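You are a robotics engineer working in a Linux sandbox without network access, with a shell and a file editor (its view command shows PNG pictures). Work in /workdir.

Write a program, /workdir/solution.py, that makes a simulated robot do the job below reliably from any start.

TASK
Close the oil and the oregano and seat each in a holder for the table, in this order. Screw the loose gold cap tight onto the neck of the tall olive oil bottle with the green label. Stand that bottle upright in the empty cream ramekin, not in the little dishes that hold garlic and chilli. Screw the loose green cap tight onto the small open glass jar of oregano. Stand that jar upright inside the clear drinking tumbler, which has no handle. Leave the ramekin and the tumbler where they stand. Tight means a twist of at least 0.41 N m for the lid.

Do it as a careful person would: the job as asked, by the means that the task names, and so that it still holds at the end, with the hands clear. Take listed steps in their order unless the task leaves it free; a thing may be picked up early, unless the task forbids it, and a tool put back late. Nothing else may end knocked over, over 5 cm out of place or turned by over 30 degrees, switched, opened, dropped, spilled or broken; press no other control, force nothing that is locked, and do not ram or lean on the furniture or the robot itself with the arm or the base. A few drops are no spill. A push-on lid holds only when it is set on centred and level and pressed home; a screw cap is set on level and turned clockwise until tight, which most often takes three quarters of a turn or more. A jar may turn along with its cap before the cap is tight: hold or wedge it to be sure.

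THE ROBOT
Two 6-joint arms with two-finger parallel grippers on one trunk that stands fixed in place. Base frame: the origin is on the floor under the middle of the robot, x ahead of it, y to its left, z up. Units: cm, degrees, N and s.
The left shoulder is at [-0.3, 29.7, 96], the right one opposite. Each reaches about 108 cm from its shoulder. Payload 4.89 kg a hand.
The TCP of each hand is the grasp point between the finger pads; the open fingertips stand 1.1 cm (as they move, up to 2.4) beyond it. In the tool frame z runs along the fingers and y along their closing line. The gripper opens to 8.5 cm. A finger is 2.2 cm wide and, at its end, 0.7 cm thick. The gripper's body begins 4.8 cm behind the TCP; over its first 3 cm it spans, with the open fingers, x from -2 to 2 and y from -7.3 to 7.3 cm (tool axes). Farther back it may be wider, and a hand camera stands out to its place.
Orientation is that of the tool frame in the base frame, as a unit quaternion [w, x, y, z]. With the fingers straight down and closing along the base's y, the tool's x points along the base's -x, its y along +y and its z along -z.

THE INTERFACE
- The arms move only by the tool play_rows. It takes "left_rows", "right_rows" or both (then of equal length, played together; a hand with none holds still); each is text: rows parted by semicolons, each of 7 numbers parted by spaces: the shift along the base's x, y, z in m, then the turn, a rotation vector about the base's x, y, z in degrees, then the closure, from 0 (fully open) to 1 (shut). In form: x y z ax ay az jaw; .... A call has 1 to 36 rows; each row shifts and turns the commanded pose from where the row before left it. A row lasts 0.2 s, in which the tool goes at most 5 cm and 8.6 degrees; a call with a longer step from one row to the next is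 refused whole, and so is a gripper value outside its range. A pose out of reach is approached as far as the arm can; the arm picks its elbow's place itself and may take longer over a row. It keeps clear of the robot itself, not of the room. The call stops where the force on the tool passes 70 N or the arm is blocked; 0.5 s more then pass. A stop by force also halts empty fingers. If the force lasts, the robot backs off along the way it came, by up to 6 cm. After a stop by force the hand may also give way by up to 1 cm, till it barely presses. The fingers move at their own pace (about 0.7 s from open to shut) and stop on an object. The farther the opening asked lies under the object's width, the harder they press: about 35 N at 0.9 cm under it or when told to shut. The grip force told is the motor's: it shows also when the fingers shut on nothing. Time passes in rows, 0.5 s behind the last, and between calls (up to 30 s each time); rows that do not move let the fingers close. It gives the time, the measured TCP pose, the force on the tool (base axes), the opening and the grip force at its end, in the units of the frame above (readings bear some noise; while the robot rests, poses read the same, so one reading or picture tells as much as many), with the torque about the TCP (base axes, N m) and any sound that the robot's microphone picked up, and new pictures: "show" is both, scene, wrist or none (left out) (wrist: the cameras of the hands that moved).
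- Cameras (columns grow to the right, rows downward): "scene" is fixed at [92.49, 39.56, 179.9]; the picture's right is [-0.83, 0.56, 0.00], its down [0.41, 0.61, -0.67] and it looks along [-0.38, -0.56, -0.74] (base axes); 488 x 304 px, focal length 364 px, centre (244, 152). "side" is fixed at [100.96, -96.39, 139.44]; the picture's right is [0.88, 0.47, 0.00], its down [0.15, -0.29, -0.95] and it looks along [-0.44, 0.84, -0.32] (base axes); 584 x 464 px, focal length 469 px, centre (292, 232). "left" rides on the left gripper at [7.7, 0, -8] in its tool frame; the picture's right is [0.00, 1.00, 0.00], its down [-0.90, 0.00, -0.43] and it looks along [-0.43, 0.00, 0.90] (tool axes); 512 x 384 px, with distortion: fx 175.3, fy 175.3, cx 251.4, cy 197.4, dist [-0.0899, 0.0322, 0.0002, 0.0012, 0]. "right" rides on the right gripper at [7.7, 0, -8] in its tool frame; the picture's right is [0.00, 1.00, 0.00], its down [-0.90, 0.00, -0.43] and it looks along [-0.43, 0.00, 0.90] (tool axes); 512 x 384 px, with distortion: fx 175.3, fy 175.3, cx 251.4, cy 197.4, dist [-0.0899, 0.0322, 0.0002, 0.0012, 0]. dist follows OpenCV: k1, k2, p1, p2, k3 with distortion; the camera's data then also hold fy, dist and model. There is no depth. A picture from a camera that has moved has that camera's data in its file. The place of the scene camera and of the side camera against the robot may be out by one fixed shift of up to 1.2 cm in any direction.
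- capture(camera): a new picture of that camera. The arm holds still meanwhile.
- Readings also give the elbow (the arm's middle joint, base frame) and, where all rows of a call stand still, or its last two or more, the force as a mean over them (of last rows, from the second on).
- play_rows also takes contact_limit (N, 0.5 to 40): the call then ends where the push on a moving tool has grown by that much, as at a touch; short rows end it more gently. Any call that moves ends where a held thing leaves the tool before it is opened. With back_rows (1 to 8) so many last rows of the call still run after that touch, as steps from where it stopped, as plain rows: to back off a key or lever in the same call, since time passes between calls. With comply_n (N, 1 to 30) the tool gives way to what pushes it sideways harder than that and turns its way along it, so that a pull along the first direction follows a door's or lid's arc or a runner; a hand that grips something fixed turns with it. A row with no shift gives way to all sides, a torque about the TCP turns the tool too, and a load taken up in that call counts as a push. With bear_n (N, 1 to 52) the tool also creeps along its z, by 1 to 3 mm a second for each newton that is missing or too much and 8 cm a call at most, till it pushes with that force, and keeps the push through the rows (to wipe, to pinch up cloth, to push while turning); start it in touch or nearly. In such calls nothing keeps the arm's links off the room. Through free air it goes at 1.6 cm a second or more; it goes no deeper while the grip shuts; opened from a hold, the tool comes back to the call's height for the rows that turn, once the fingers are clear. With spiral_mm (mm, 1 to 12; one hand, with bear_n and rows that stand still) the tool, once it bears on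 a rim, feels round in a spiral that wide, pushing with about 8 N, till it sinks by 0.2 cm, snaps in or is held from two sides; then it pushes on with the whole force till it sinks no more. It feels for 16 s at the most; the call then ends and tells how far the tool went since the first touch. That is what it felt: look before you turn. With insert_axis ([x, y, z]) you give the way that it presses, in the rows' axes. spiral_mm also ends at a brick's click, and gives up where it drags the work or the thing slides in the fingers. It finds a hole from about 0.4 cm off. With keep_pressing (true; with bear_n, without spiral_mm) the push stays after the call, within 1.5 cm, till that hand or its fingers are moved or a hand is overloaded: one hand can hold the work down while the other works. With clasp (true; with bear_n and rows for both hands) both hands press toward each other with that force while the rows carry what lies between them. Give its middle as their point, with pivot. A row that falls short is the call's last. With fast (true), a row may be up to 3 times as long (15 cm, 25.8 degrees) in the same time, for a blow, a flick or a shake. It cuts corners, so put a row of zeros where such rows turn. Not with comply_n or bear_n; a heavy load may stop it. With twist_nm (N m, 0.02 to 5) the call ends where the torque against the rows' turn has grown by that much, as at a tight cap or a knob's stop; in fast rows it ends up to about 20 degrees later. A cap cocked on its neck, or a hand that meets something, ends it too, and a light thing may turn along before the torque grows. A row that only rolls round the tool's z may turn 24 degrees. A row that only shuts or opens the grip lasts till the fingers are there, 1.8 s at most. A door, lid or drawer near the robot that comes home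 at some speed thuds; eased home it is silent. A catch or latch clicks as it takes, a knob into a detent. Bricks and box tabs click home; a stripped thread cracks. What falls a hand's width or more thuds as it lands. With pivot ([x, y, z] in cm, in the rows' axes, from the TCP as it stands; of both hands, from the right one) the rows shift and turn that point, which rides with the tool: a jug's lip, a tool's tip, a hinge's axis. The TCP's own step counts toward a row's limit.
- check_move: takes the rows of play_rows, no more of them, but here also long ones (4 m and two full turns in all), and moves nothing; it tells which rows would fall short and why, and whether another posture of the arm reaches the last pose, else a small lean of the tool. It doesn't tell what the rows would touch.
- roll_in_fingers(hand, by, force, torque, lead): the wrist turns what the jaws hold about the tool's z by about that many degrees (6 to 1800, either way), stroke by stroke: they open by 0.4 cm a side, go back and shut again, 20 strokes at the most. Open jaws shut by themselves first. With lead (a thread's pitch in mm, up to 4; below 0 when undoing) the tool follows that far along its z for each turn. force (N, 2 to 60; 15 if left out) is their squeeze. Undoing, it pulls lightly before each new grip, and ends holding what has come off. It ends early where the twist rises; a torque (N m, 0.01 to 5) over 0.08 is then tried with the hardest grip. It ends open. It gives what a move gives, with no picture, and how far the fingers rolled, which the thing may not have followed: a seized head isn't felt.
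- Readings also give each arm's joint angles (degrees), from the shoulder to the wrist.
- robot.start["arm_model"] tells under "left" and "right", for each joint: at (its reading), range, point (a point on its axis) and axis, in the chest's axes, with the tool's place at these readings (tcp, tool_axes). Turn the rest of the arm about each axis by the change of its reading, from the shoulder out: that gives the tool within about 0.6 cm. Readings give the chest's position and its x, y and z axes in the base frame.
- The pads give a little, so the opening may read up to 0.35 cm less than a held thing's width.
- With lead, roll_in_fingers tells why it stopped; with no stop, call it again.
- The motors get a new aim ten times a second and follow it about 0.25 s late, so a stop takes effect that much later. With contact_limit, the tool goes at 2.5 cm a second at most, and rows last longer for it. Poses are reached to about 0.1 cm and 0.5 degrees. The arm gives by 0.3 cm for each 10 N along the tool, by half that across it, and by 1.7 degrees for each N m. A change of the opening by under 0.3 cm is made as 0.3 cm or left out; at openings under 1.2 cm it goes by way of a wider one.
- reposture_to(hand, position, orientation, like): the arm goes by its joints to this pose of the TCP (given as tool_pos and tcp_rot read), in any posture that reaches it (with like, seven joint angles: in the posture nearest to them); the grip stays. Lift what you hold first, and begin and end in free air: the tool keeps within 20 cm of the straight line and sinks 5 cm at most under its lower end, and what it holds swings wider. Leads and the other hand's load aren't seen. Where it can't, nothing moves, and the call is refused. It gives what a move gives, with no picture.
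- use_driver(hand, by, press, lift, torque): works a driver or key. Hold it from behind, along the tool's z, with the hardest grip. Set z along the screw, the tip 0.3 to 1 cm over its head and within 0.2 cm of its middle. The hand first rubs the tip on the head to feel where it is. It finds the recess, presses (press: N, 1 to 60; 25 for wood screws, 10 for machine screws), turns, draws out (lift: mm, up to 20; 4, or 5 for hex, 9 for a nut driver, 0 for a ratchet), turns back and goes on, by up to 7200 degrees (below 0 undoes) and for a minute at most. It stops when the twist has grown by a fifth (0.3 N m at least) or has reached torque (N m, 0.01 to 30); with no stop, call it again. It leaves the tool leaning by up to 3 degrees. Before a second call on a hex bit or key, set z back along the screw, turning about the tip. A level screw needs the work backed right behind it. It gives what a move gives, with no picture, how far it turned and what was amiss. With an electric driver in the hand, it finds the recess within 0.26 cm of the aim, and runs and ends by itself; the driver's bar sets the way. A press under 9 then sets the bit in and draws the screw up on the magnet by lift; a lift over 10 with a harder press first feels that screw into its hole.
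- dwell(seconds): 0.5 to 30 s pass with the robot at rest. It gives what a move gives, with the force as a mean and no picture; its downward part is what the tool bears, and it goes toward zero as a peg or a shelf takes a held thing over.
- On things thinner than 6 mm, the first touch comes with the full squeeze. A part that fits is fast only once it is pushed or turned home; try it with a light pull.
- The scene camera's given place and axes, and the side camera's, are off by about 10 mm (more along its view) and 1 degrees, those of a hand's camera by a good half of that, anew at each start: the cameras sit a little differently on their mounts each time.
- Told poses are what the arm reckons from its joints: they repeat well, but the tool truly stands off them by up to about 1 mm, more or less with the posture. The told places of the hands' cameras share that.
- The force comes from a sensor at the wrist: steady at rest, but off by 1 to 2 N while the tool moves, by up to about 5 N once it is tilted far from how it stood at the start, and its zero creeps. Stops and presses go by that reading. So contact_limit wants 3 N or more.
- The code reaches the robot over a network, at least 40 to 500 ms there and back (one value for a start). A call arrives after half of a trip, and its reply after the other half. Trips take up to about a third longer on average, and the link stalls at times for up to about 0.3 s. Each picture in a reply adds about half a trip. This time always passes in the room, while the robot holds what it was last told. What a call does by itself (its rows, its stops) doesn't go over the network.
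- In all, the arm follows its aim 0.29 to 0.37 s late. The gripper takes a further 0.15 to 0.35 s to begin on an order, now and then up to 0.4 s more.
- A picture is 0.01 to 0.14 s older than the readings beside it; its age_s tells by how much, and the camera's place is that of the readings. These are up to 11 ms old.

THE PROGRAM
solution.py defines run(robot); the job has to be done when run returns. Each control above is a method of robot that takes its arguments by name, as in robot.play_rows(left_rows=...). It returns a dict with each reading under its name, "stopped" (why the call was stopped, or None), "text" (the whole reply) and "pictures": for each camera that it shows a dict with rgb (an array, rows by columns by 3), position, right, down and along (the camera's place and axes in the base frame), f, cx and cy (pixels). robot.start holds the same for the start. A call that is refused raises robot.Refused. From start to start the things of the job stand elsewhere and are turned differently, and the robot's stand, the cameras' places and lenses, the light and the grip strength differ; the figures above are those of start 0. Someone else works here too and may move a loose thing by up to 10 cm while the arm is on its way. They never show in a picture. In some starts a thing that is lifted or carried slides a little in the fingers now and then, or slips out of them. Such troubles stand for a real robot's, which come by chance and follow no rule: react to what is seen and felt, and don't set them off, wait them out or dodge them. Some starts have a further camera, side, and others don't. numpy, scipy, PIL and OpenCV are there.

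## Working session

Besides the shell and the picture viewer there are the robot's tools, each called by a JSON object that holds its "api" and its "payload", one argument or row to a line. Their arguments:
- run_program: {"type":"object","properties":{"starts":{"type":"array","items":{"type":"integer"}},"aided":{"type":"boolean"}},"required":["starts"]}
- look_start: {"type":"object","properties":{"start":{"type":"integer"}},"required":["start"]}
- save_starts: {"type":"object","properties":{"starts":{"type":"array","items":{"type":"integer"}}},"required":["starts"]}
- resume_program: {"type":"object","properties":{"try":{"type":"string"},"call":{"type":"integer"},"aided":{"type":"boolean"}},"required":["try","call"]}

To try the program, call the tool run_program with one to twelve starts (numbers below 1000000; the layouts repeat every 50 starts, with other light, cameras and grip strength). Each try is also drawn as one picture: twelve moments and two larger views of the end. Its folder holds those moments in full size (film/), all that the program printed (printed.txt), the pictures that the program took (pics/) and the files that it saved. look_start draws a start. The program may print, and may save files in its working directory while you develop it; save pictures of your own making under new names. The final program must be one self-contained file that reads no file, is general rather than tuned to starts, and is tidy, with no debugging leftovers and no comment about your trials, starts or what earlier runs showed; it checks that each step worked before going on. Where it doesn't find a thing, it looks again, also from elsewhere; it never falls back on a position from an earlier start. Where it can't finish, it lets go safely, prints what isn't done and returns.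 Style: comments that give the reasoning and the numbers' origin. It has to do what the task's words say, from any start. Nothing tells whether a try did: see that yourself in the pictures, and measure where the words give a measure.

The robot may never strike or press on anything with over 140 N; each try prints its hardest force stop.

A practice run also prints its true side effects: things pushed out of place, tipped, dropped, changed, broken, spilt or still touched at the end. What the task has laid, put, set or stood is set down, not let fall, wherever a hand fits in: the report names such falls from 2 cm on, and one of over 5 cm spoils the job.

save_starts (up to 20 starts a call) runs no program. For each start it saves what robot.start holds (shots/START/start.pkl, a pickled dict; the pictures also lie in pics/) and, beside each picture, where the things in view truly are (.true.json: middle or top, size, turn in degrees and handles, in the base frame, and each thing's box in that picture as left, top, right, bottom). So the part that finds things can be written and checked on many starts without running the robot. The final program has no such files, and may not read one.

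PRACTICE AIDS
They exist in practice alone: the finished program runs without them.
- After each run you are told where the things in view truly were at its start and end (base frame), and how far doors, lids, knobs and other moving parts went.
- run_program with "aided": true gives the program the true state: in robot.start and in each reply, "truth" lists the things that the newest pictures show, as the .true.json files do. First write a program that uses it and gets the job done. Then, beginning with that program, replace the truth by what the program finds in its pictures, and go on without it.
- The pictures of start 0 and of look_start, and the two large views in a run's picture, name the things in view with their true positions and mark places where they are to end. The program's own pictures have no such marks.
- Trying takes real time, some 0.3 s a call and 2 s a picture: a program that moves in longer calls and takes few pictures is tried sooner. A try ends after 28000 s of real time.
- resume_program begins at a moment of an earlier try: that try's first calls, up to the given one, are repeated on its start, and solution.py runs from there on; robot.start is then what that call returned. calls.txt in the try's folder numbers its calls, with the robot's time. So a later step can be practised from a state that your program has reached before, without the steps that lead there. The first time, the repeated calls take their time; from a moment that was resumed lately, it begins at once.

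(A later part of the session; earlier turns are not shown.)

```bash
cd /workdir && ls && wc -l src/*.py && cat build.sh hexp.sh && ls dev
```

```text
__pycache__
build.sh
dev
dump.py
exp.sh
hexp.sh
lying.sh
mont.py
pics
plan_all.sh
runs
shots
solution.py
src
src_old
src_v1
src_v2
src_v3
src_v4
start0
v
  131 src/p1_head.py
  192 src/p2_view.py
  199 src/p3_shapes.py
  164 src/p4_arm.py
  348 src/p5_plan.py
  220 src/p6_eyes.py
  515 src/p7_job.py
 1769 total
#!/bin/bash
cd /workdir; cat src/p*.py > solution.py
[ "$1" = dev ] && cat dev/harness.py >> solution.py
python3 -m py_compile solution.py; wc -l solution.py
#!/bin/sh
cd /workdir; cat src/p*.py dev/harness.py dev/$1.py > solution.py; python3 -m py_compile solution.py
a1.py
a2.py
a3.py
a4.py
a5.py
ba.py
cal.py
cal1.py
cal2.py
cam.py
e1.py
e2.py
e3.py
e4.py
e5.py
e6.py
elev.py
exp1.py
exp2.py
exp3.py
exp4.py
exp5.py
exp6.py
exp7.py
exp8.py
exp_head.py
fake.py
fing.py
harness.py
lay.py
learn.py
lib0.py
off.py
sub.py
sum.sh
t1.py
t10.py
t11.py
t12.py
t13.py
t14.py
t15.py
t16.py
t16b.py
t17.py
t18.py
t2.py
t20.py
t21.py
t22.py
t23.py
t24.py
t25.py
t26.py
t27.py
t28.py
t3.py
t4.py
t5.py
t6.py
t7.py
t8.py
t9.py
u1.py
u2.py
u3.py
u4.py
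u5.py
u6.py
```

```bash
cd /workdir && cat src/p1_head.py src/p2_view.py
```

```text
"""Cap the oil bottle and the oregano jar, and stand them in the ramekin and the tumbler.

The left hand is the vice: held level, it grips the bottle and then the jar from the side.
The right hand works from above: it fetches the caps, screws them on and carries the jar.
Everything is found with the two hand cameras, whose mounts are calibrated on the spot.
Lengths are in cm and angles in degrees, in the base frame, unless a comment says otherwise.
A pose is a pair: a point and a matrix whose columns are the axes.
"""
import collections
import contextlib
import itertools
import math
import typing

import cv2
import numpy as np
from scipy.optimize import least_squares
from scipy.sparse import csgraph
from scipy.spatial.transform import Rotation

LEFT, RIGHT = "left", "right"
OTHER = {LEFT: RIGHT, RIGHT: LEFT}
UP = np.array([0.0, 0.0, 1.0])
COUNTER = 91.4  # a standard 36-inch worktop
OPEN = 8.5  # the gripper's full opening


class Trouble(Exception):
    """A step did not go as planned."""


class Stopped(Trouble):
    """A move through free air was stopped by force."""


# ---------------------------------------------------------------- geometry

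def unit(v):
    v = np.asarray(v, float)
    return v / (np.linalg.norm(v, axis=-1, keepdims=True) + 1e-12)


def dist(a, b):
    return float(np.linalg.norm(np.subtract(a, b)))


def heading(yaw):
    return np.array([math.cos(math.radians(yaw)), math.sin(math.radians(yaw)), 0.0])


def bearing(v):
    return math.degrees(math.atan2(v[1], v[0]))


def wrap(angle, period=360.0):
    return (angle + period / 2) % period - period / 2


def above(points, height):
    """The points at this height over the counter that have the x and y of the given ones."""
    flat = np.asarray(points, float)[..., :2]
    return np.concatenate([flat, np.full(flat.shape[:-1] + (1,), COUNTER + height)], -1)


def ground_grid(x_range, y_range, step):
    """Points on the counter, as a map whose rows run along x and whose columns run along y."""
    return above(np.dstack(np.meshgrid(np.arange(*x_range, step), np.arange(*y_range, step), indexing="ij")), 0)


def turn(rotvec):
    return cv2.Rodrigues(np.radians(np.asarray(rotvec, float)))[0]


def turn_between(frame, goal):
    return np.degrees(cv2.Rodrigues(goal @ frame.T)[0].ravel())


def slant(axes):
    """The angle between a thing's own z and the vertical."""
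    return math.degrees(math.acos(np.clip(axes[2, 2], -1, 1)))


def lies(axes):
    return slant(axes) > 45


def lying(yaw):
    """The axes of a thing on its side, with its top toward the heading yaw."""
    return turn([0, 0, yaw]) @ turn([0, 90, 0])


def righting(axes):
    """The least turn that stands a thing with these axes upright."""
    return turn(unit(np.cross(axes[:, 2], UP)) * slant(axes))


def top_frame(yaw, lean=0.0):
    """Fingers down and leaning toward the heading yaw, the camera behind them."""
    return turn([0, 0, yaw]) @ turn([0, -lean, 0]) @ np.diag([-1.0, 1.0, -1.0])


def side_frame(yaw, dip=0.0):
    """Fingers along the heading yaw and dipping under the level, the camera on top."""
    return top_frame(yaw, 90.0 - dip) @ np.diag([-1.0, -1.0, 1.0])


def shifted(pose, shift):
    return pose[0] + shift, pose[1]


def backed(pose, distance):
    """The tool's pose drawn back along its fingers."""
    return shifted(pose, -distance * pose[1][:, 2])


def between(start, goal, share):
    return start[0] + (goal[0] - start[0]) * share, turn(turn_between(start[1], goal[1]) * share) @ start[1]


def stepped(poses, step, swing):
    """Poses along the straight ways through the given ones, at most `step` and `swing` apart."""
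    path = [poses[0]]
    for start, goal in zip(poses, poses[1:]):
        count = max(dist(start[0], goal[0]) / step, np.linalg.norm(turn_between(start[1], goal[1])) / swing, 1)
        path += [between(start, goal, share) for share in np.linspace(0, 1, math.ceil(count) + 1)[1:]]
    return path


def tip_reach(gap):
    """How far the fingertips stand beyond the TCP: they swing on an arc, from 1.1 to 2.45."""
    return math.sqrt(5.7 ** 2 - (gap / 2 - 0.5) ** 2) - 3.2


# ---------------------------------------------------------------- pictures

def mounted(told, error):
    """A camera's place and axes (rows), given a shift and a turn of its mount in its own axes."""
    place, axes = told
    return place + error[:3] @ axes, turn(error[3:]).T @ axes


class View:
    """A hand camera's picture, with the corrected place of the camera."""

    def __init__(self, picture, hand, pose, gap, other_arm):
        self.hand, self.pose, self.gap, self.other_arm = hand, pose, gap, other_arm
        self.rgb = np.ascontiguousarray(picture["rgb"], np.uint8)
        self.told = (np.array(picture["position"], float),
                     np.array([picture[k] for k in ("right", "down", "along")], float))
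        self.place, self.axes = self.told
        # The told centre counts from the picture's corner, OpenCV from the first pixel's middle.
        self.lens = np.array([[picture["f"], 0, picture["cx"] - 0.5],
                              [0, picture.get("fy", picture["f"]), picture["cy"] - 0.5], [0, 0, 1]])
        self.warp = [float(k) for k in picture.get("dist", np.zeros(5))]

        # On a square-root scale an edge counts nearly alike in the shade and in the glare.
        tone = cv2.GaussianBlur(np.sqrt(self.rgb.astype(np.float32) / 255), (0, 0), 0.6)
        self.grey = tone.mean(2)
        gx = cv2.Scharr(tone, cv2.CV_32F, 1, 0) / 32
        gy = cv2.Scharr(tone, cv2.CV_32F, 0, 1) / 32
        # The gradient with its angle doubled, so that both flanks of a thin line add up.
        self.edges = np.dstack([(gx * gx - gy * gy).mean(2), (2 * gx * gy).mean(2), (gx * gx + gy * gy).mean(2)])
        self.grain = float(np.percentile(self.edges[:220, :, 2], 40))  # the fingers begin at row 220
        self.set_mount(np.zeros(6))

    def set_mount(self, error):
        self.place, self.axes = mounted(self.told, error)
        self.clear = self._clear_of_robot()
        self._fields = {}

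    def project(self, points):
        """The pixels of points."""
        local = (np.asarray(points, np.float32) - self.place.astype(np.float32)) @ self.axes.T.astype(np.float32)
        x, y, depth = np.moveaxis(local, -1, 0)
        # The picture's corners are 61 degrees off its axis. What lies beyond 68 is drawn in to
        # that angle: still off the picture, but where the lens formula holds.
        depth = np.maximum(depth, 0.4 * np.sqrt(x * x + y * y) + 1e-3)
        x, y = x / depth, y / depth
        r2 = x * x + y * y
        k1, k2, p1, p2, k3 = self.warp
        (fx, _, cx), (_, fy, cy) = self.lens[:2].tolist()
        gain = 1 + r2 * (k1 + r2 * (k2 + r2 * k3))
        u = fx * (x * gain + 2 * p1 * x * y + p2 * (r2 + 2 * x * x)) + cx
        v = fy * (y * gain + 2 * p2 * x * y + p1 * (r2 + 2 * y * y)) + cy
        return np.stack([u, v], -1)

    @staticmethod
    def sample(image, pixels):
        """Image values at pixels of any shape; zero off the picture."""
        flat = np.asarray(pixels, np.float32).reshape(-1, 2)
        padded = np.zeros((-(-len(flat) // 512) * 512, 2), np.float32)  # remap takes no long sides
        padded[:len(flat)] = flat
        values = cv2.remap(image, padded.reshape(-1, 512, 2), None, cv2.INTER_LINEAR)
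        return values.reshape(len(padded), -1)[:len(flat)].reshape(pixels.shape[:-1] + image.shape[2:])

    def _clear_of_robot(self):
        """1 where the picture shows the room, 0 where it shows the robot."""
        mask = np.ones(self.grey.shape, np.uint8)
        (tcp, frame), half, tip = self.pose, self.gap / 2, tip_reach(self.gap)
        # One side of the gripper, traced in its own pictures, as outlines (y, z) with a
        # half width: pad, linkage, palm.
        parts = [([(half, tip), (half + 0.8, tip), (half + 1.4, tip - 4), (half, tip - 4)], 1.15),
                 ([(half + 0.2, tip - 3.8), (half + 3, tip - 4.2), (half + 3.2, tip - 5), (5.5, -8), (0.8, -6.5)], 2.0),
                 ([(0, -4.6), (3.2, -4.6), (3.2, -8), (0, -8)], 1.6)]
        outlines = [tcp + np.array([(x, side * y, z) for y, z in outline for x in (-width, width)]) @ frame.T
                    for (outline, width), side in itertools.product(parts, (-1, 1))]
        circle = np.array([heading(a)[:2] for a in range(0, 360, 45)])
        for centre, radius in zip(self.other_arm[:, :3], self.other_arm[:, 3]):
            if (centre - self.place) @ self.axes[2] > radius:
                outlines.append(centre + radius * circle @ unit(np.cross(centre - self.place, self.axes[:2])))
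        for outline in outlines:
            cv2.fillConvexPoly(mask, cv2.convexHull(self.project(outline).astype(np.int32)), 0)
        return cv2.erode(mask, np.ones((7, 7), np.uint8), borderValue=0).astype(np.float32)

    def hide(self, shape, pose):
        """Leave out the part of the picture that a thing covers."""
        foot, axes = pose
        points, _ = shape.outline(((self.place - foot) @ axes)[None])
        cv2.fillConvexPoly(self.clear, cv2.convexHull(self.project(points[0] @ axes.T + foot).astype(np.int32)), 0)
        self._fields = {}

    def field(self, blur):
        """Per pixel: the edge's doubled direction (length up to 1 for a clean edge) and `clear`."""
        if blur not in self._fields:
            edges = cv2.GaussianBlur(self.edges, (0, 0), blur)
            # Three times the grain's energy halves an edge's vote: specks count for little.
            share = self.clear / (edges[..., 2] + 3 * self.grain + 1e-9)
            self._fields[blur] = np.dstack([edges[..., 0] * share, edges[..., 1] * share, self.clear])
        return self._fields[blur]


class Speckle:
    """What the counter's speckle tells: the cameras' mount errors, and where the counter begins.

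    Laid flat on the counter, all pictures must show a patch of it at the same place. The
    arms' poses are good to 0.1, so the offsets that remain are due to the mounts.
    """

    STEP, PATCH = 0.2, 15  # cm a pixel (about what the cameras resolve); half a patch in pixels

    def __init__(self):
        self.grid = ground_grid((46, 112), (-66, 66), self.STEP)  # all that the hands can reach
        self.error = {LEFT: np.zeros(6), RIGHT: np.zeros(6)}
        self.cameras, self.maps, self.matches = [], [], np.zeros((0, 8))

    def _flatten(self, view):
        """The picture's fine pattern as a map of the counter, and where that map is valid."""
        pixels = view.project(self.grid)
        flat = view.sample(view.grey, pixels)
        band = cv2.GaussianBlur(flat, (0, 0), 0.7) - cv2.GaussianBlur(flat, (0, 0), 2.5)
        band /= np.sqrt(cv2.GaussianBlur(band * band, (0, 0), 4) + 1e-6)
        # Farther than 55 the speckle is too fine for the camera.
        valid = (view.sample(view.clear, pixels) > 0.99) & (np.linalg.norm(self.grid - view.place, axis=2) < 55)
        return band * valid, valid.astype(np.uint8)

    def _add(self, view, search):
        """Match a view with the earlier ones: rows of two views' numbers and their rays."""
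        band, valid = self._flatten(view)
        half, wide, rows = self.PATCH, self.PATCH + search, []
        whole = cv2.erode(valid, np.ones((2 * half + 1,) * 2, np.uint8), borderValue=0)
        for number, earlier, its_whole, place, axes in self.maps:
            for r, c in np.argwhere((whole & its_whole)[wide:-wide:20, wide:-wide:20]) * 20 + wide:
                fit = cv2.matchTemplate(band[r - wide:r + wide + 1, c - wide:c + wide + 1],
                                        earlier[r - half:r + half + 1, c - half:c + half + 1], cv2.TM_CCOEFF_NORMED)
                _, peak, _, (v, u) = cv2.minMaxLoc(fit)
                if peak < 0.3 or not (0 < u < 2 * search and 0 < v < 2 * search):
                    continue
                rivals = fit.copy()
                rivals[max(u - 2, 0):u + 3, max(v - 2, 0):v + 3] = 0
                # A straight edge matches all along itself: only a lone peak counts.
                if rivals.max() < 0.65 * peak:
                    sides = fit[[u - 1, u + 1], v], fit[u, [v - 1, v + 1]]
                    fine = [(b - a) / (2 * (2 * peak - a - b) + 1e-9) for a, b in sides]
                    there = self.grid[r, c] + np.r_[np.add([u, v], fine) - search, 0] * self.STEP
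                    rows.append([number, len(self.cameras), *axes @ (self.grid[r, c] - place),
                                 *view.axes @ (there - view.place)])
        self.matches = np.vstack([self.matches, np.reshape(rows, (-1, 8))])
        # The first dozen views cover the whole counter; the last few overlap most with the next.
        self.maps = self.maps[:12] + self.maps[12:][-3:] + [(len(self.cameras), band, whole, view.place, view.axes)]
        self.cameras.append((view.hand, view.told))

    def _offsets(self, errors):
        """How far apart each matched patch lies in its two pictures, with these mount errors."""
        poses = [mounted(told, errors[:6] if hand == LEFT else errors[6:12]) for hand, told in self.cameras]
        places, axes = (np.array(part) for part in zip(*poses))
        spots = []
        for side in (0, 1):
            index = self.matches[:, side].astype(int)
            rays = np.einsum("nk,nkl->nl", self.matches[:, 2 + 3 * side:5 + 3 * side], axes[index])
            drop = COUNTER + errors[12] - places[index, 2:]
            spots.append(places[index, :2] + rays[:, :2] * drop / rays[:, 2:])
        return (spots[0] - spots[1]).ravel()

    def correct(self, views, search=5, scatter=0.07):
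        """Take new views into the calibration, and put their cameras right."""
        for view in views:
            view.set_mount(self.error[view.hand])
            self._add(view, search)
        if len(self.matches) >= 40:
            # A weak prior holds the mounts near the told ones, and the counter near its height.
            errors = least_squares(lambda e: np.r_[self._offsets(e), 0.1 * e],
                                   np.r_[self.error[LEFT], self.error[RIGHT], 0], loss="cauchy", f_scale=scatter,
                                   ftol=1e-5).x
            self.error = {LEFT: errors[:6], RIGHT: errors[6:12]}
            for view in views:
                view.set_mount(self.error[view.hand])

    def start(self, views):
        """Calibrate from scratch. Raw mounts put a patch up to 3 cm apart, corrected ones under 0.6."""
        for search, scatter in ((16, 0.2), (5, 0.07)):
            self.cameras, self.maps, self.matches = [], [], np.zeros((0, 8))
            self.correct(views, search, scatter)

    def front_edge(self, views):
        """The x from which on the views agree: before it they show the floor, each differently."""
        bands, valid = (np.array(part, np.float32) for part in zip(*map(self._flatten, views)))
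        count = valid.sum(0)
        agreeing = (bands.sum(0) ** 2 - (bands ** 2).sum(0)).sum(1)
        pairs = (count * (count - 1)).sum(1)
        share = agreeing / np.maximum(pairs, 100)
        # The step that fits best, from no agreement up to the usual one. The blur puts it 0.9 early.
        level = np.percentile(share[pairs > 100], 70)
        return float(self.grid[np.cumsum(share - level / 2).argmin(), 0, 0]) + 0.9
```

```bash
cd /workdir && cat src/p3_shapes.py src/p4_arm.py
```

```text
# ---------------------------------------------------------------- outlines

SQUARE, BODY, BODY_CORNER = "square", 5.9, 1.2  # the bottle's body: its width, its corners' radius


class Shape:
    """A thing's outline as a camera would see it, to be scored against the edges in pictures.

    tiers: (radius, top) of the upright cylinders that enclose it.
    rings: (radius, height, part, points), where part is "all" or the half "near" or "far".
    walls: (radius, height, radius, height, points a side).
    A radius of SQUARE stands for the bottle's body.
    on_side: its outline when it lies, if that is another.
    """

    def __init__(self, tiers, rings, walls, on_side=None):
        self.tiers, self.rings, self.walls, self.on_side = tiers, rings, walls, on_side or self
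        self.radius, self.height = tiers[0][0], tiers[-1][1]
        self.square = any(wall[0] is SQUARE for wall in walls)

    def capped(self, cap, top):
        """This outline with a cap on it, whose top is at the given height."""
        foot = top - cap.height
        return Shape(self.tiers + [(cap.radius, top)],
                     [ring for ring in self.rings if ring[1] < foot] + [(r, z + foot, *more) for r, z, *more in cap.rings],
                     [wall for wall in self.walls if wall[3] < foot]
                     + [(r0, z0 + foot, r1, z1 + foot, count) for r0, z0, r1, z1, count in cap.walls])

    def front(self):
        """The part of a holder's outline that a thing standing in it does not hide."""
        rings = [(radius, height, "near", min(count, 12)) for radius, height, part, count in self.rings if part != "far"]
        return Shape(self.tiers, rings, self.walls)

    def outline(self, eye):
        """Points and tangents for cameras at `eye` (n x 3), all in the thing's own axes."""
        toward = np.arctan2(eye[:, 1:2], eye[:, :1])
        away = np.hypot(eye[:, :1], eye[:, 1:2]) + 1e-6
        points, tangents = [], []

        def add(to, *parts):
            to.append(np.stack(np.broadcast_arrays(*parts, toward)[:3], -1))

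        for radius, height, part, count in self.rings:
            share = (np.arange(count) + 0.5) / count - 0.5
            if radius is SQUARE:
                # The edges of the two faces that are turned to the camera.
                first = np.floor(toward / (np.pi / 2)) * np.pi / 2
                for face in (first + 0 * share, first + np.pi / 2 + 0 * share):
                    cos, sin, side = np.cos(face), np.sin(face), share * (BODY - 2 * BODY_CORNER)
                    add(points, BODY / 2 * cos - side * sin, BODY / 2 * sin + side * cos, height)
                    add(tangents, -sin, cos, 0)
            else:
                middle, span = {"all": (0, 2 * np.pi), "near": (0, 2.6), "far": (np.pi, 2.6)}[part]
                angle = toward + middle + span * share
                add(points, radius * np.cos(angle), radius * np.sin(angle), height)
                add(tangents, -np.sin(angle), np.cos(angle), 0)
        for (r0, z0, r1, z1, count), side in itertools.product(self.walls, (-1, 1)):
            share = (np.arange(count) + 0.5) / count
            # The wall shows its edge where the line of sight grazes it.
            angle = toward + side * np.arccos(np.minimum((3.5 if r0 is SQUARE else r0) / away, 1)) + 0 * share
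            cos, sin, height = np.cos(angle), np.sin(angle), z0 + (z1 - z0) * share
            if r0 is SQUARE:
                inner = BODY / 2 - BODY_CORNER
                add(points, inner * np.sign(cos) + BODY_CORNER * cos, inner * np.sign(sin) + BODY_CORNER * sin, height)
                add(tangents, 0 * cos, 0, 1)
            else:
                radius, (out, up) = r0 + (r1 - r0) * share, unit([r1 - r0, z1 - z0])
                add(points, radius * cos, radius * sin, height)
                add(tangents, out * cos, out * sin, up)
        return np.concatenate(points, 1), np.concatenate(tangents, 1)

    def votes(self, view, feet, axes, blur):
        """For each foot and outline point: how well the edge there agrees, and if it is in view."""
        points, tangents = (self.on_side if lies(axes) else self).outline((view.place - feet) @ axes)
        points = points @ axes.T + feet[:, None]
        pixels = view.project(points)
        du, dv = np.moveaxis(view.project(points + 0.1 * tangents @ axes.T) - pixels, -1, 0)
        field = view.sample(view.field(blur), pixels)
        agree = (field[..., 0] * (dv * dv - du * du) - 2 * field[..., 1] * du * dv) / (du * du + dv * dv + 1e-9)
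        return agree, field[..., 2]

    def score(self, views, feet, axes, blur=0.7):
        """The mean agreement: 0 by chance, 1 for a clean outline. Near views count for more."""
        feet = np.reshape(feet, (-1, 3))
        middles = feet + self.height / 2 * axes[:, 2]
        total, weight = np.zeros(len(feet)), np.zeros(len(feet))
        for view in views:
            trust = np.minimum(30 / np.linalg.norm(middles - view.place, axis=1), 1) ** 2
            inside = np.abs(view.project(middles) - view.lens[:2, 2]).max(1) < 330
            use = np.flatnonzero(inside & (trust > 0.15))
            if len(use):
                agree, seen = self.votes(view, feet[use], axes, blur)
                # A sliver of an outline fits any straight edge: views count in full from half of it on.
                share = trust[use] * np.clip(4 * seen.mean(1) - 1, 0, 1)
                total[use] += share * agree.mean(1)
                weight[use] += share * seen.mean(1)
        # What only a far view shows must not win on a few lucky points.
        return total / np.maximum(weight, 0.3 * len(views) ** 0.6)

    def fit(self, views, pose, reach, swing=0.0):
        """Close in on the best pose; returns its score and the pose.

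        The thing may shift by `reach` along x and y and, where that would show, turn by `swing`
        about its middle. Each round searches a finer lattice in sharper edges.
        """
        foot, axes = pose
        half = self.height / 2 * axes[:, 2]
        swing *= self.square or lies(axes)
        lattice = np.array(list(itertools.product(range(-5, 6), range(-5, 6), [0])))

        def moved(shift, angle):
            return foot + shift + half - turn(UP * angle) @ half, turn(UP * angle) @ axes

        shift, angle, best = np.zeros(3), 0.0, 0.0
        for step, share, blur in ((reach / 5, 1 / 4, 1.4), (max(reach / 20, 0.04), 1 / 10, 0.9), (0.02, 1 / 30, 0.7)):
            shifts = shift + step * lattice
            angles = angle + share * swing * np.arange(-4, 5) if swing else [angle]
            scores = np.array([self.score(views, *moved(shifts, a), blur) for a in angles])
            # Where the views cannot tell poses apart, the one nearest the expected pose wins.
            odds = scores - 0.02 * (shifts ** 2).sum(1) - 0.005 * np.square(np.divide(angles, 10))[:, None]
            a, s = np.unravel_index(odds.argmax(), odds.shape)
            shift, angle, best = shifts[s], angles[a], float(scores[a, s])
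        return best, moved(shift, angle)


def drum(radius, start, end):
    """The outline of a cap on its side: its flanks, and the upper halves of its two ends."""
    return Shape([(radius, end)], [(radius - 0.05, z, "near", 6) for z in (start, end)],
                 [(radius, start + 0.2, radius, end - 0.2, round(2 * (end - start)))])


# Sizes as measured between the fingers; rings and walls as they best match close pictures.
SHAPES = {
    "bottle": Shape([(3.9, 22.0), (1.5, 28.8)],
                    [(SQUARE, 0.45, "near", 5), (1.3, 26.7, "near", 3), (1.25, 28.8, "all", 8)],
                    [(SQUARE, 0.8, SQUARE, 18.5, 12), (2.8, 20.45, 1.55, 22.3, 2), (1.25, 23.5, 1.25, 26.3, 4)]),
    "tumbler": Shape([(4.0, 9.2)], [(3.85, 9.15, "all", 36), (3.35, 0.0, "near", 5)], [(3.35, 0.3, 3.9, 7.5, 6)]),
    "ramekin": Shape([(4.5, 4.6)],
                     [(4.35, 4.5, "all", 20), (4.0, 4.6, "all", 16), (3.6, 1.0, "far", 8), (4.2, 0.1, "near", 8)],
                     [(4.15, 0.5, 4.4, 4.2, 3)]),
    "green cap": Shape([(1.95, 1.8)], [(1.8, 1.75, "all", 16), (1.95, 0.1, "near", 8)], [(1.95, 0.3, 1.95, 1.5, 2)],
                       drum(1.9, 0.0, 1.8)),
    "gold cap": Shape([(1.65, 2.0)], [(1.52, 1.95, "all", 16), (1.52, 0.0, "near", 8)], [(1.6, 0.3, 1.6, 1.7, 2)],
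                      drum(1.52, -0.3, 2.3)),
    "jar": Shape([(2.15, 10.0)],
                 [(1.65, 10.0, "far", 8), (1.48, 10.0, "near", 5), (2.1, 0.4, "near", 6), (2.05, 5.55, "near", 3)],
                 [(2.1, 0.3, 2.1, 7.5, 10), (1.85, 8.4, 1.72, 9.8, 2)]),
}


def tint(views, middle, radius, around):
    """How a round patch differs from the counter around it: logs of green/red, blue/red and red.

    Glare hides colours in the views from straight above, so the middle one of the views decides.
    """
    ring = np.array([heading(a) for a in range(0, 360, 30)])
    found = []
    for view in views:
        colours = []
        for points in (middle + np.vstack([ring * radius, ring * radius / 2]), above(middle, 0) + ring * around):
            pixels = view.project(points)
            seen = view.sample(view.clear, pixels) > 0.9
            if seen.mean() > 0.5:
                red, green, blue = np.log(view.sample(view.rgb, pixels)[seen] + 12.0).T
                colours.append(np.median([green - red, blue - red, red], axis=1))
        if len(colours) == 2 and dist(view.place, middle) < 60:
            found.append(colours[0] - colours[1])
    return np.median(found, axis=0) if found else np.zeros(3)


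def wrong_colour(name, views, pose, height):
    """From 0 to 1: how much the colours speak against a thing of this height at this pose.

    Against the beige counter the green cap has a green/red of 0.6 and the gold one a blue/red
    of -0.7. The cream ramekin is bluer than the counter; the dish of garlic is yellower, and
    the dish of chilli much darker.
    """
    foot, axes = pose
    if name == "ramekin":
        _, blue, red = tint(views, above(foot, 2.5), 2, 7)
        return float(np.clip(max((0.04 - blue) / 0.12, (-0.15 - red) / 0.2), 0, 1))
    if name.endswith("cap"):
        green, blue, _ = tint(views, foot + (height - 0.7) * axes[:, 2], 1.1, 3.4)
        off = (0.3 - green) / 0.3 if name == "green cap" else max((blue + 0.3) / 0.4, (green - 0.1) / 0.2)
        return float(np.clip(off, 0, 1))
    return 0.0


def greenness(views, points):
    """For each point, the share of the views that show green there; near views count for more."""
    total, weight = 0, 0.5
    for view in views:
        pixels = view.project(points)
        red, green, _ = np.log(view.sample(view.rgb, pixels) + 12.0).T
        trust = view.sample(view.clear, pixels) * np.minimum(45 / np.linalg.norm(points - view.place, axis=1), 1) ** 2
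        total, weight = total + trust * (green > red + 0.1), weight + trust
    return total / weight


# ---------------------------------------------------------------- the arms

class Arm:
    """One arm's kinematics, from the model that the robot tells, and its bulk as spheres."""

    JOINTS = [0, 1, 3, 4, 5, 6]  # of the seven readings, the third belongs to no joint
    # Elbow up, with the wrist bent the one way for work from above and the other way for
    # work from the side.
    ABOVE, SIDE = [17, -15, 77, 62, 90, 18], [20, 10, 100, 20, -90, 0]

    def __init__(self, start, hand):
        model = start["arm_model"][hand]
        origin, chest = np.array(start["chest position"]), np.array(start["chest axes"])
        self.zero = np.array(model["at"])[self.JOINTS]
        self.limits = np.array(model["range"], float)[self.JOINTS]
        self.points = origin + np.array(model["point"])[self.JOINTS] @ chest
        self.axes = unit(np.array(model["axis"])[self.JOINTS] @ chest)
        self.tcp = origin + np.array(model["tcp"]) @ chest
        self.frame = Rotation.from_matrix((np.array(model["tool_axes"]) @ chest).T).as_matrix()
        self.posture = self.SIDE if hand == LEFT else self.ABOVE

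    def chain(self, joints):
        """The tool's pose, and a point and the direction of each joint's axis."""
        rotation, shift, points, axes = np.eye(3), np.zeros(3), [], []
        for point, axis, angle in zip(self.points, self.axes, joints - self.zero):
            points.append(rotation @ point + shift)
            axes.append(rotation @ axis)
            joint = turn(axis * angle)
            shift = shift + rotation @ (point - joint @ point)
            rotation = rotation @ joint
        return (rotation @ self.tcp + shift, rotation @ self.frame), np.array(points), np.array(axes)

    def solve(self, pose, near=None):
        """Joint angles for a pose, by damped Newton steps; None where it is out of reach."""
        joints = np.array(self.posture if near is None else near, float)
        for _ in range(25):
            (tcp, frame), points, axes = self.chain(joints)
            # 30 cm weigh as much as a radian.
            miss = np.r_[(pose[0] - tcp) / 30, cv2.Rodrigues(pose[1] @ frame.T)[0].ravel()]
            if np.abs(miss).max() < 2e-3:
                return joints
            jacobian = np.c_[np.cross(axes, tcp - points) / 30, axes].T
            step = jacobian.T @ np.linalg.solve(jacobian @ jacobian.T + 1e-4 * np.eye(6), miss)
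            joints = np.clip(joints + np.degrees(step) * min(1, 0.5 / np.abs(step).max()), *self.limits.T)
        return None

    def easy_yaw(self, point):
        """The heading of the hand at this point that leaves the wrist freest: along the arm."""
        return bearing(point - self.points[0]) + (10 if self.posture is self.SIDE else 0)

    def slack(self, joints):
        """Degrees left to the nearest joint limit, and to the wrist's dead points at 0 and 180."""
        bend = joints[4] * np.sign(self.posture[4])
        return min((joints - self.limits[:, 0]).min(), (self.limits[:, 1] - joints).min(), bend - 8, 172 - bend)

    def spheres(self, joints, gap):
        """Rows of x, y, z and radius. The hand's are traced from the other hand's pictures."""
        (tcp, frame), points, axes = self.chain(joints)
        half, tip = gap / 2, tip_reach(gap)
        finger = [(-0.55, half + 0.4, tip - 0.55, 0.65), (0.55, half + 0.4, tip - 0.55, 0.65),
                  (0, half + 0.6, tip - 2.3, 1.2), (0, half + 1.3, tip - 5.3, 2.2), (0, 3.4, -7, 2.4)]
        hand = np.array(finger + [(x, -y, z, r) for x, y, z, r in finger]
                        + [(0, 0, -7, 2.4), (0, 0, -10.5, 3.8), (-3.5, 0, -10.9, 2.2)]  # palm, cable box
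                        + [(8, 0, -9.6, 3.2), (4.5, 0, -11, 2.5)]  # camera, bracket
                        + [(0, 0, z, 4.3) for z in range(-14, -29, -4)])
        # The upper arm runs beside the forearm, in the plane of the shoulder.
        elbow = points[2] + axes[1] * (axes[1] @ (points[1] - points[2]))
        links = [(points[1], elbow, 6.5, 5), (points[2], points[3], 5.5, 8), (points[3], points[4], 5, 3),
                 (points[4], tcp - 24.2 * frame[:, 2], 4.5, 3)]
        return np.vstack([np.c_[tcp + hand[:, :3] @ frame.T, hand[:, 3]]]
                         + [np.c_[np.linspace(a, b, count), [radius] * count] for a, b, radius, count in links])


class Rig:
    """The robot's controls in terms of poses, and its latest readings."""

    def __init__(self, robot):
        self.robot, self.state = robot, dict(robot.start)
        self.arms = {hand: Arm(robot.start, hand) for hand in (LEFT, RIGHT)}
        self.closure = {LEFT: 0.0, RIGHT: 0.0}

    def call(self, control, **arguments):
        try:
            reply = getattr(self.robot, control)(**arguments)
        except self.robot.Refused as refusal:
            raise Trouble(f"{control} was refused: {refusal}") from refusal
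        self.state.update(reply)
        return reply

    def pose(self, hand):
        w, x, y, z = self.state[hand + "_tcp_rot"]
        return np.array(self.state[hand + "_tool_pos"], float), Rotation.from_quat([x, y, z, w]).as_matrix()

    def joints(self, hand):
        return np.array(self.state[hand + "_joint angles"], float)[Arm.JOINTS]

    def gap(self, hand):
        return float(np.clip(self.state[hand + "_finger_gap"], 0, OPEN))

    def spheres(self, hand):
        return self.arms[hand].spheres(self.joints(hand), self.gap(hand))

    def play(self, paths, **options):
        """Play equally long lists of poses, by hand; returns why it was stopped, or None."""
        rows = {hand: [" ".join(f"{v:.6f}" for v in (*(b[0] - a[0]) / 100, *turn_between(a[1], b[1]), self.closure[hand]))
                       for a, b in zip(path, path[1:])] for hand, path in paths.items()}
        for first in range(0, max(map(len, rows.values())), 36):
            texts = {hand + "_rows": ";".join(rows[hand][first:first + 36]) for hand in rows}
            stopped = self.call("play_rows", **texts, **options)["stopped"]
            if stopped:
                return stopped
        return None

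    def move(self, hand, *poses, step=4.0, limit=None):
        """Go straight from pose to pose in free air; still rows keep the arm from cutting corners.

        With a `limit` (N) it goes slowly, and stops where the force changes by that much.
        """
        path = [self.pose(hand)]
        for pose in poses:
            if dist(path[-1][0], pose[0]) > 0.01 or not np.allclose(path[-1][1], pose[1]):
                path += stepped([path[-1], pose], step, 2 * step)[1:] + [pose]
        stopped = self.play({hand: path + path[-1:]}, **({"contact_limit": limit} if limit else {}))
        if stopped:
            raise Stopped(f"the {hand} hand was stopped: {stopped}")
        if dist(self.pose(hand)[0], poses[-1][0]) > 1.0:
            raise Trouble(f"the {hand} hand fell short")

    def move_both(self, goals):
        """Both hands straight to their goals, in the same rows."""
        rows = max(len(stepped([self.pose(hand), goal], 4.5, 8)) for hand, goal in goals.items())
        paths = {hand: [between(self.pose(hand), goal, min(i / (rows - 1), 1)) for i in range(rows + 2)]
                 for hand, goal in goals.items()}
        stopped = self.play(paths)
        if stopped:
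            raise Trouble(f"the hands were stopped: {stopped}")

    def place(self, hand, pose):
        """Go to a pose nearby, and take out what the first move leaves over."""
        for _ in range(2):
            if dist(self.pose(hand)[0], pose[0]) > 0.06 or np.linalg.norm(turn_between(self.pose(hand)[1], pose[1])) > 0.5:
                self.move(hand, pose, step=1.5)

    def feel(self, hand, pose, limit, step=0.3):
        """Creep toward a pose until the push grows by `limit` N; returns whether it was stopped."""
        return bool(self.play({hand: stepped([self.pose(hand), pose], step, 2)}, contact_limit=limit))

    def set_gap(self, hand, gap):
        """Open or shut the fingers; returns the opening that they come to."""
        self.closure[hand] = float(np.clip(1 - gap / OPEN, 0, 1))
        self.play({hand: [self.pose(hand)] * 4})
        return self.gap(hand)

    def reposture(self, hand, pose, posture):
        joints = self.arms[hand].solve(pose, posture)
        x, y, z, w = Rotation.from_matrix(pose[1]).as_quat().tolist()
        self.call("reposture_to", hand=hand, position=pose[0].tolist(), orientation=[w, x, y, z],
                  like=np.insert(joints, 2, 0).tolist())

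    def capture(self, hand):
        picture = self.call("capture", camera=hand)["pictures"][hand]
        return View(picture, hand, self.pose(hand), self.gap(hand), self.spheres(OTHER[hand]))
```

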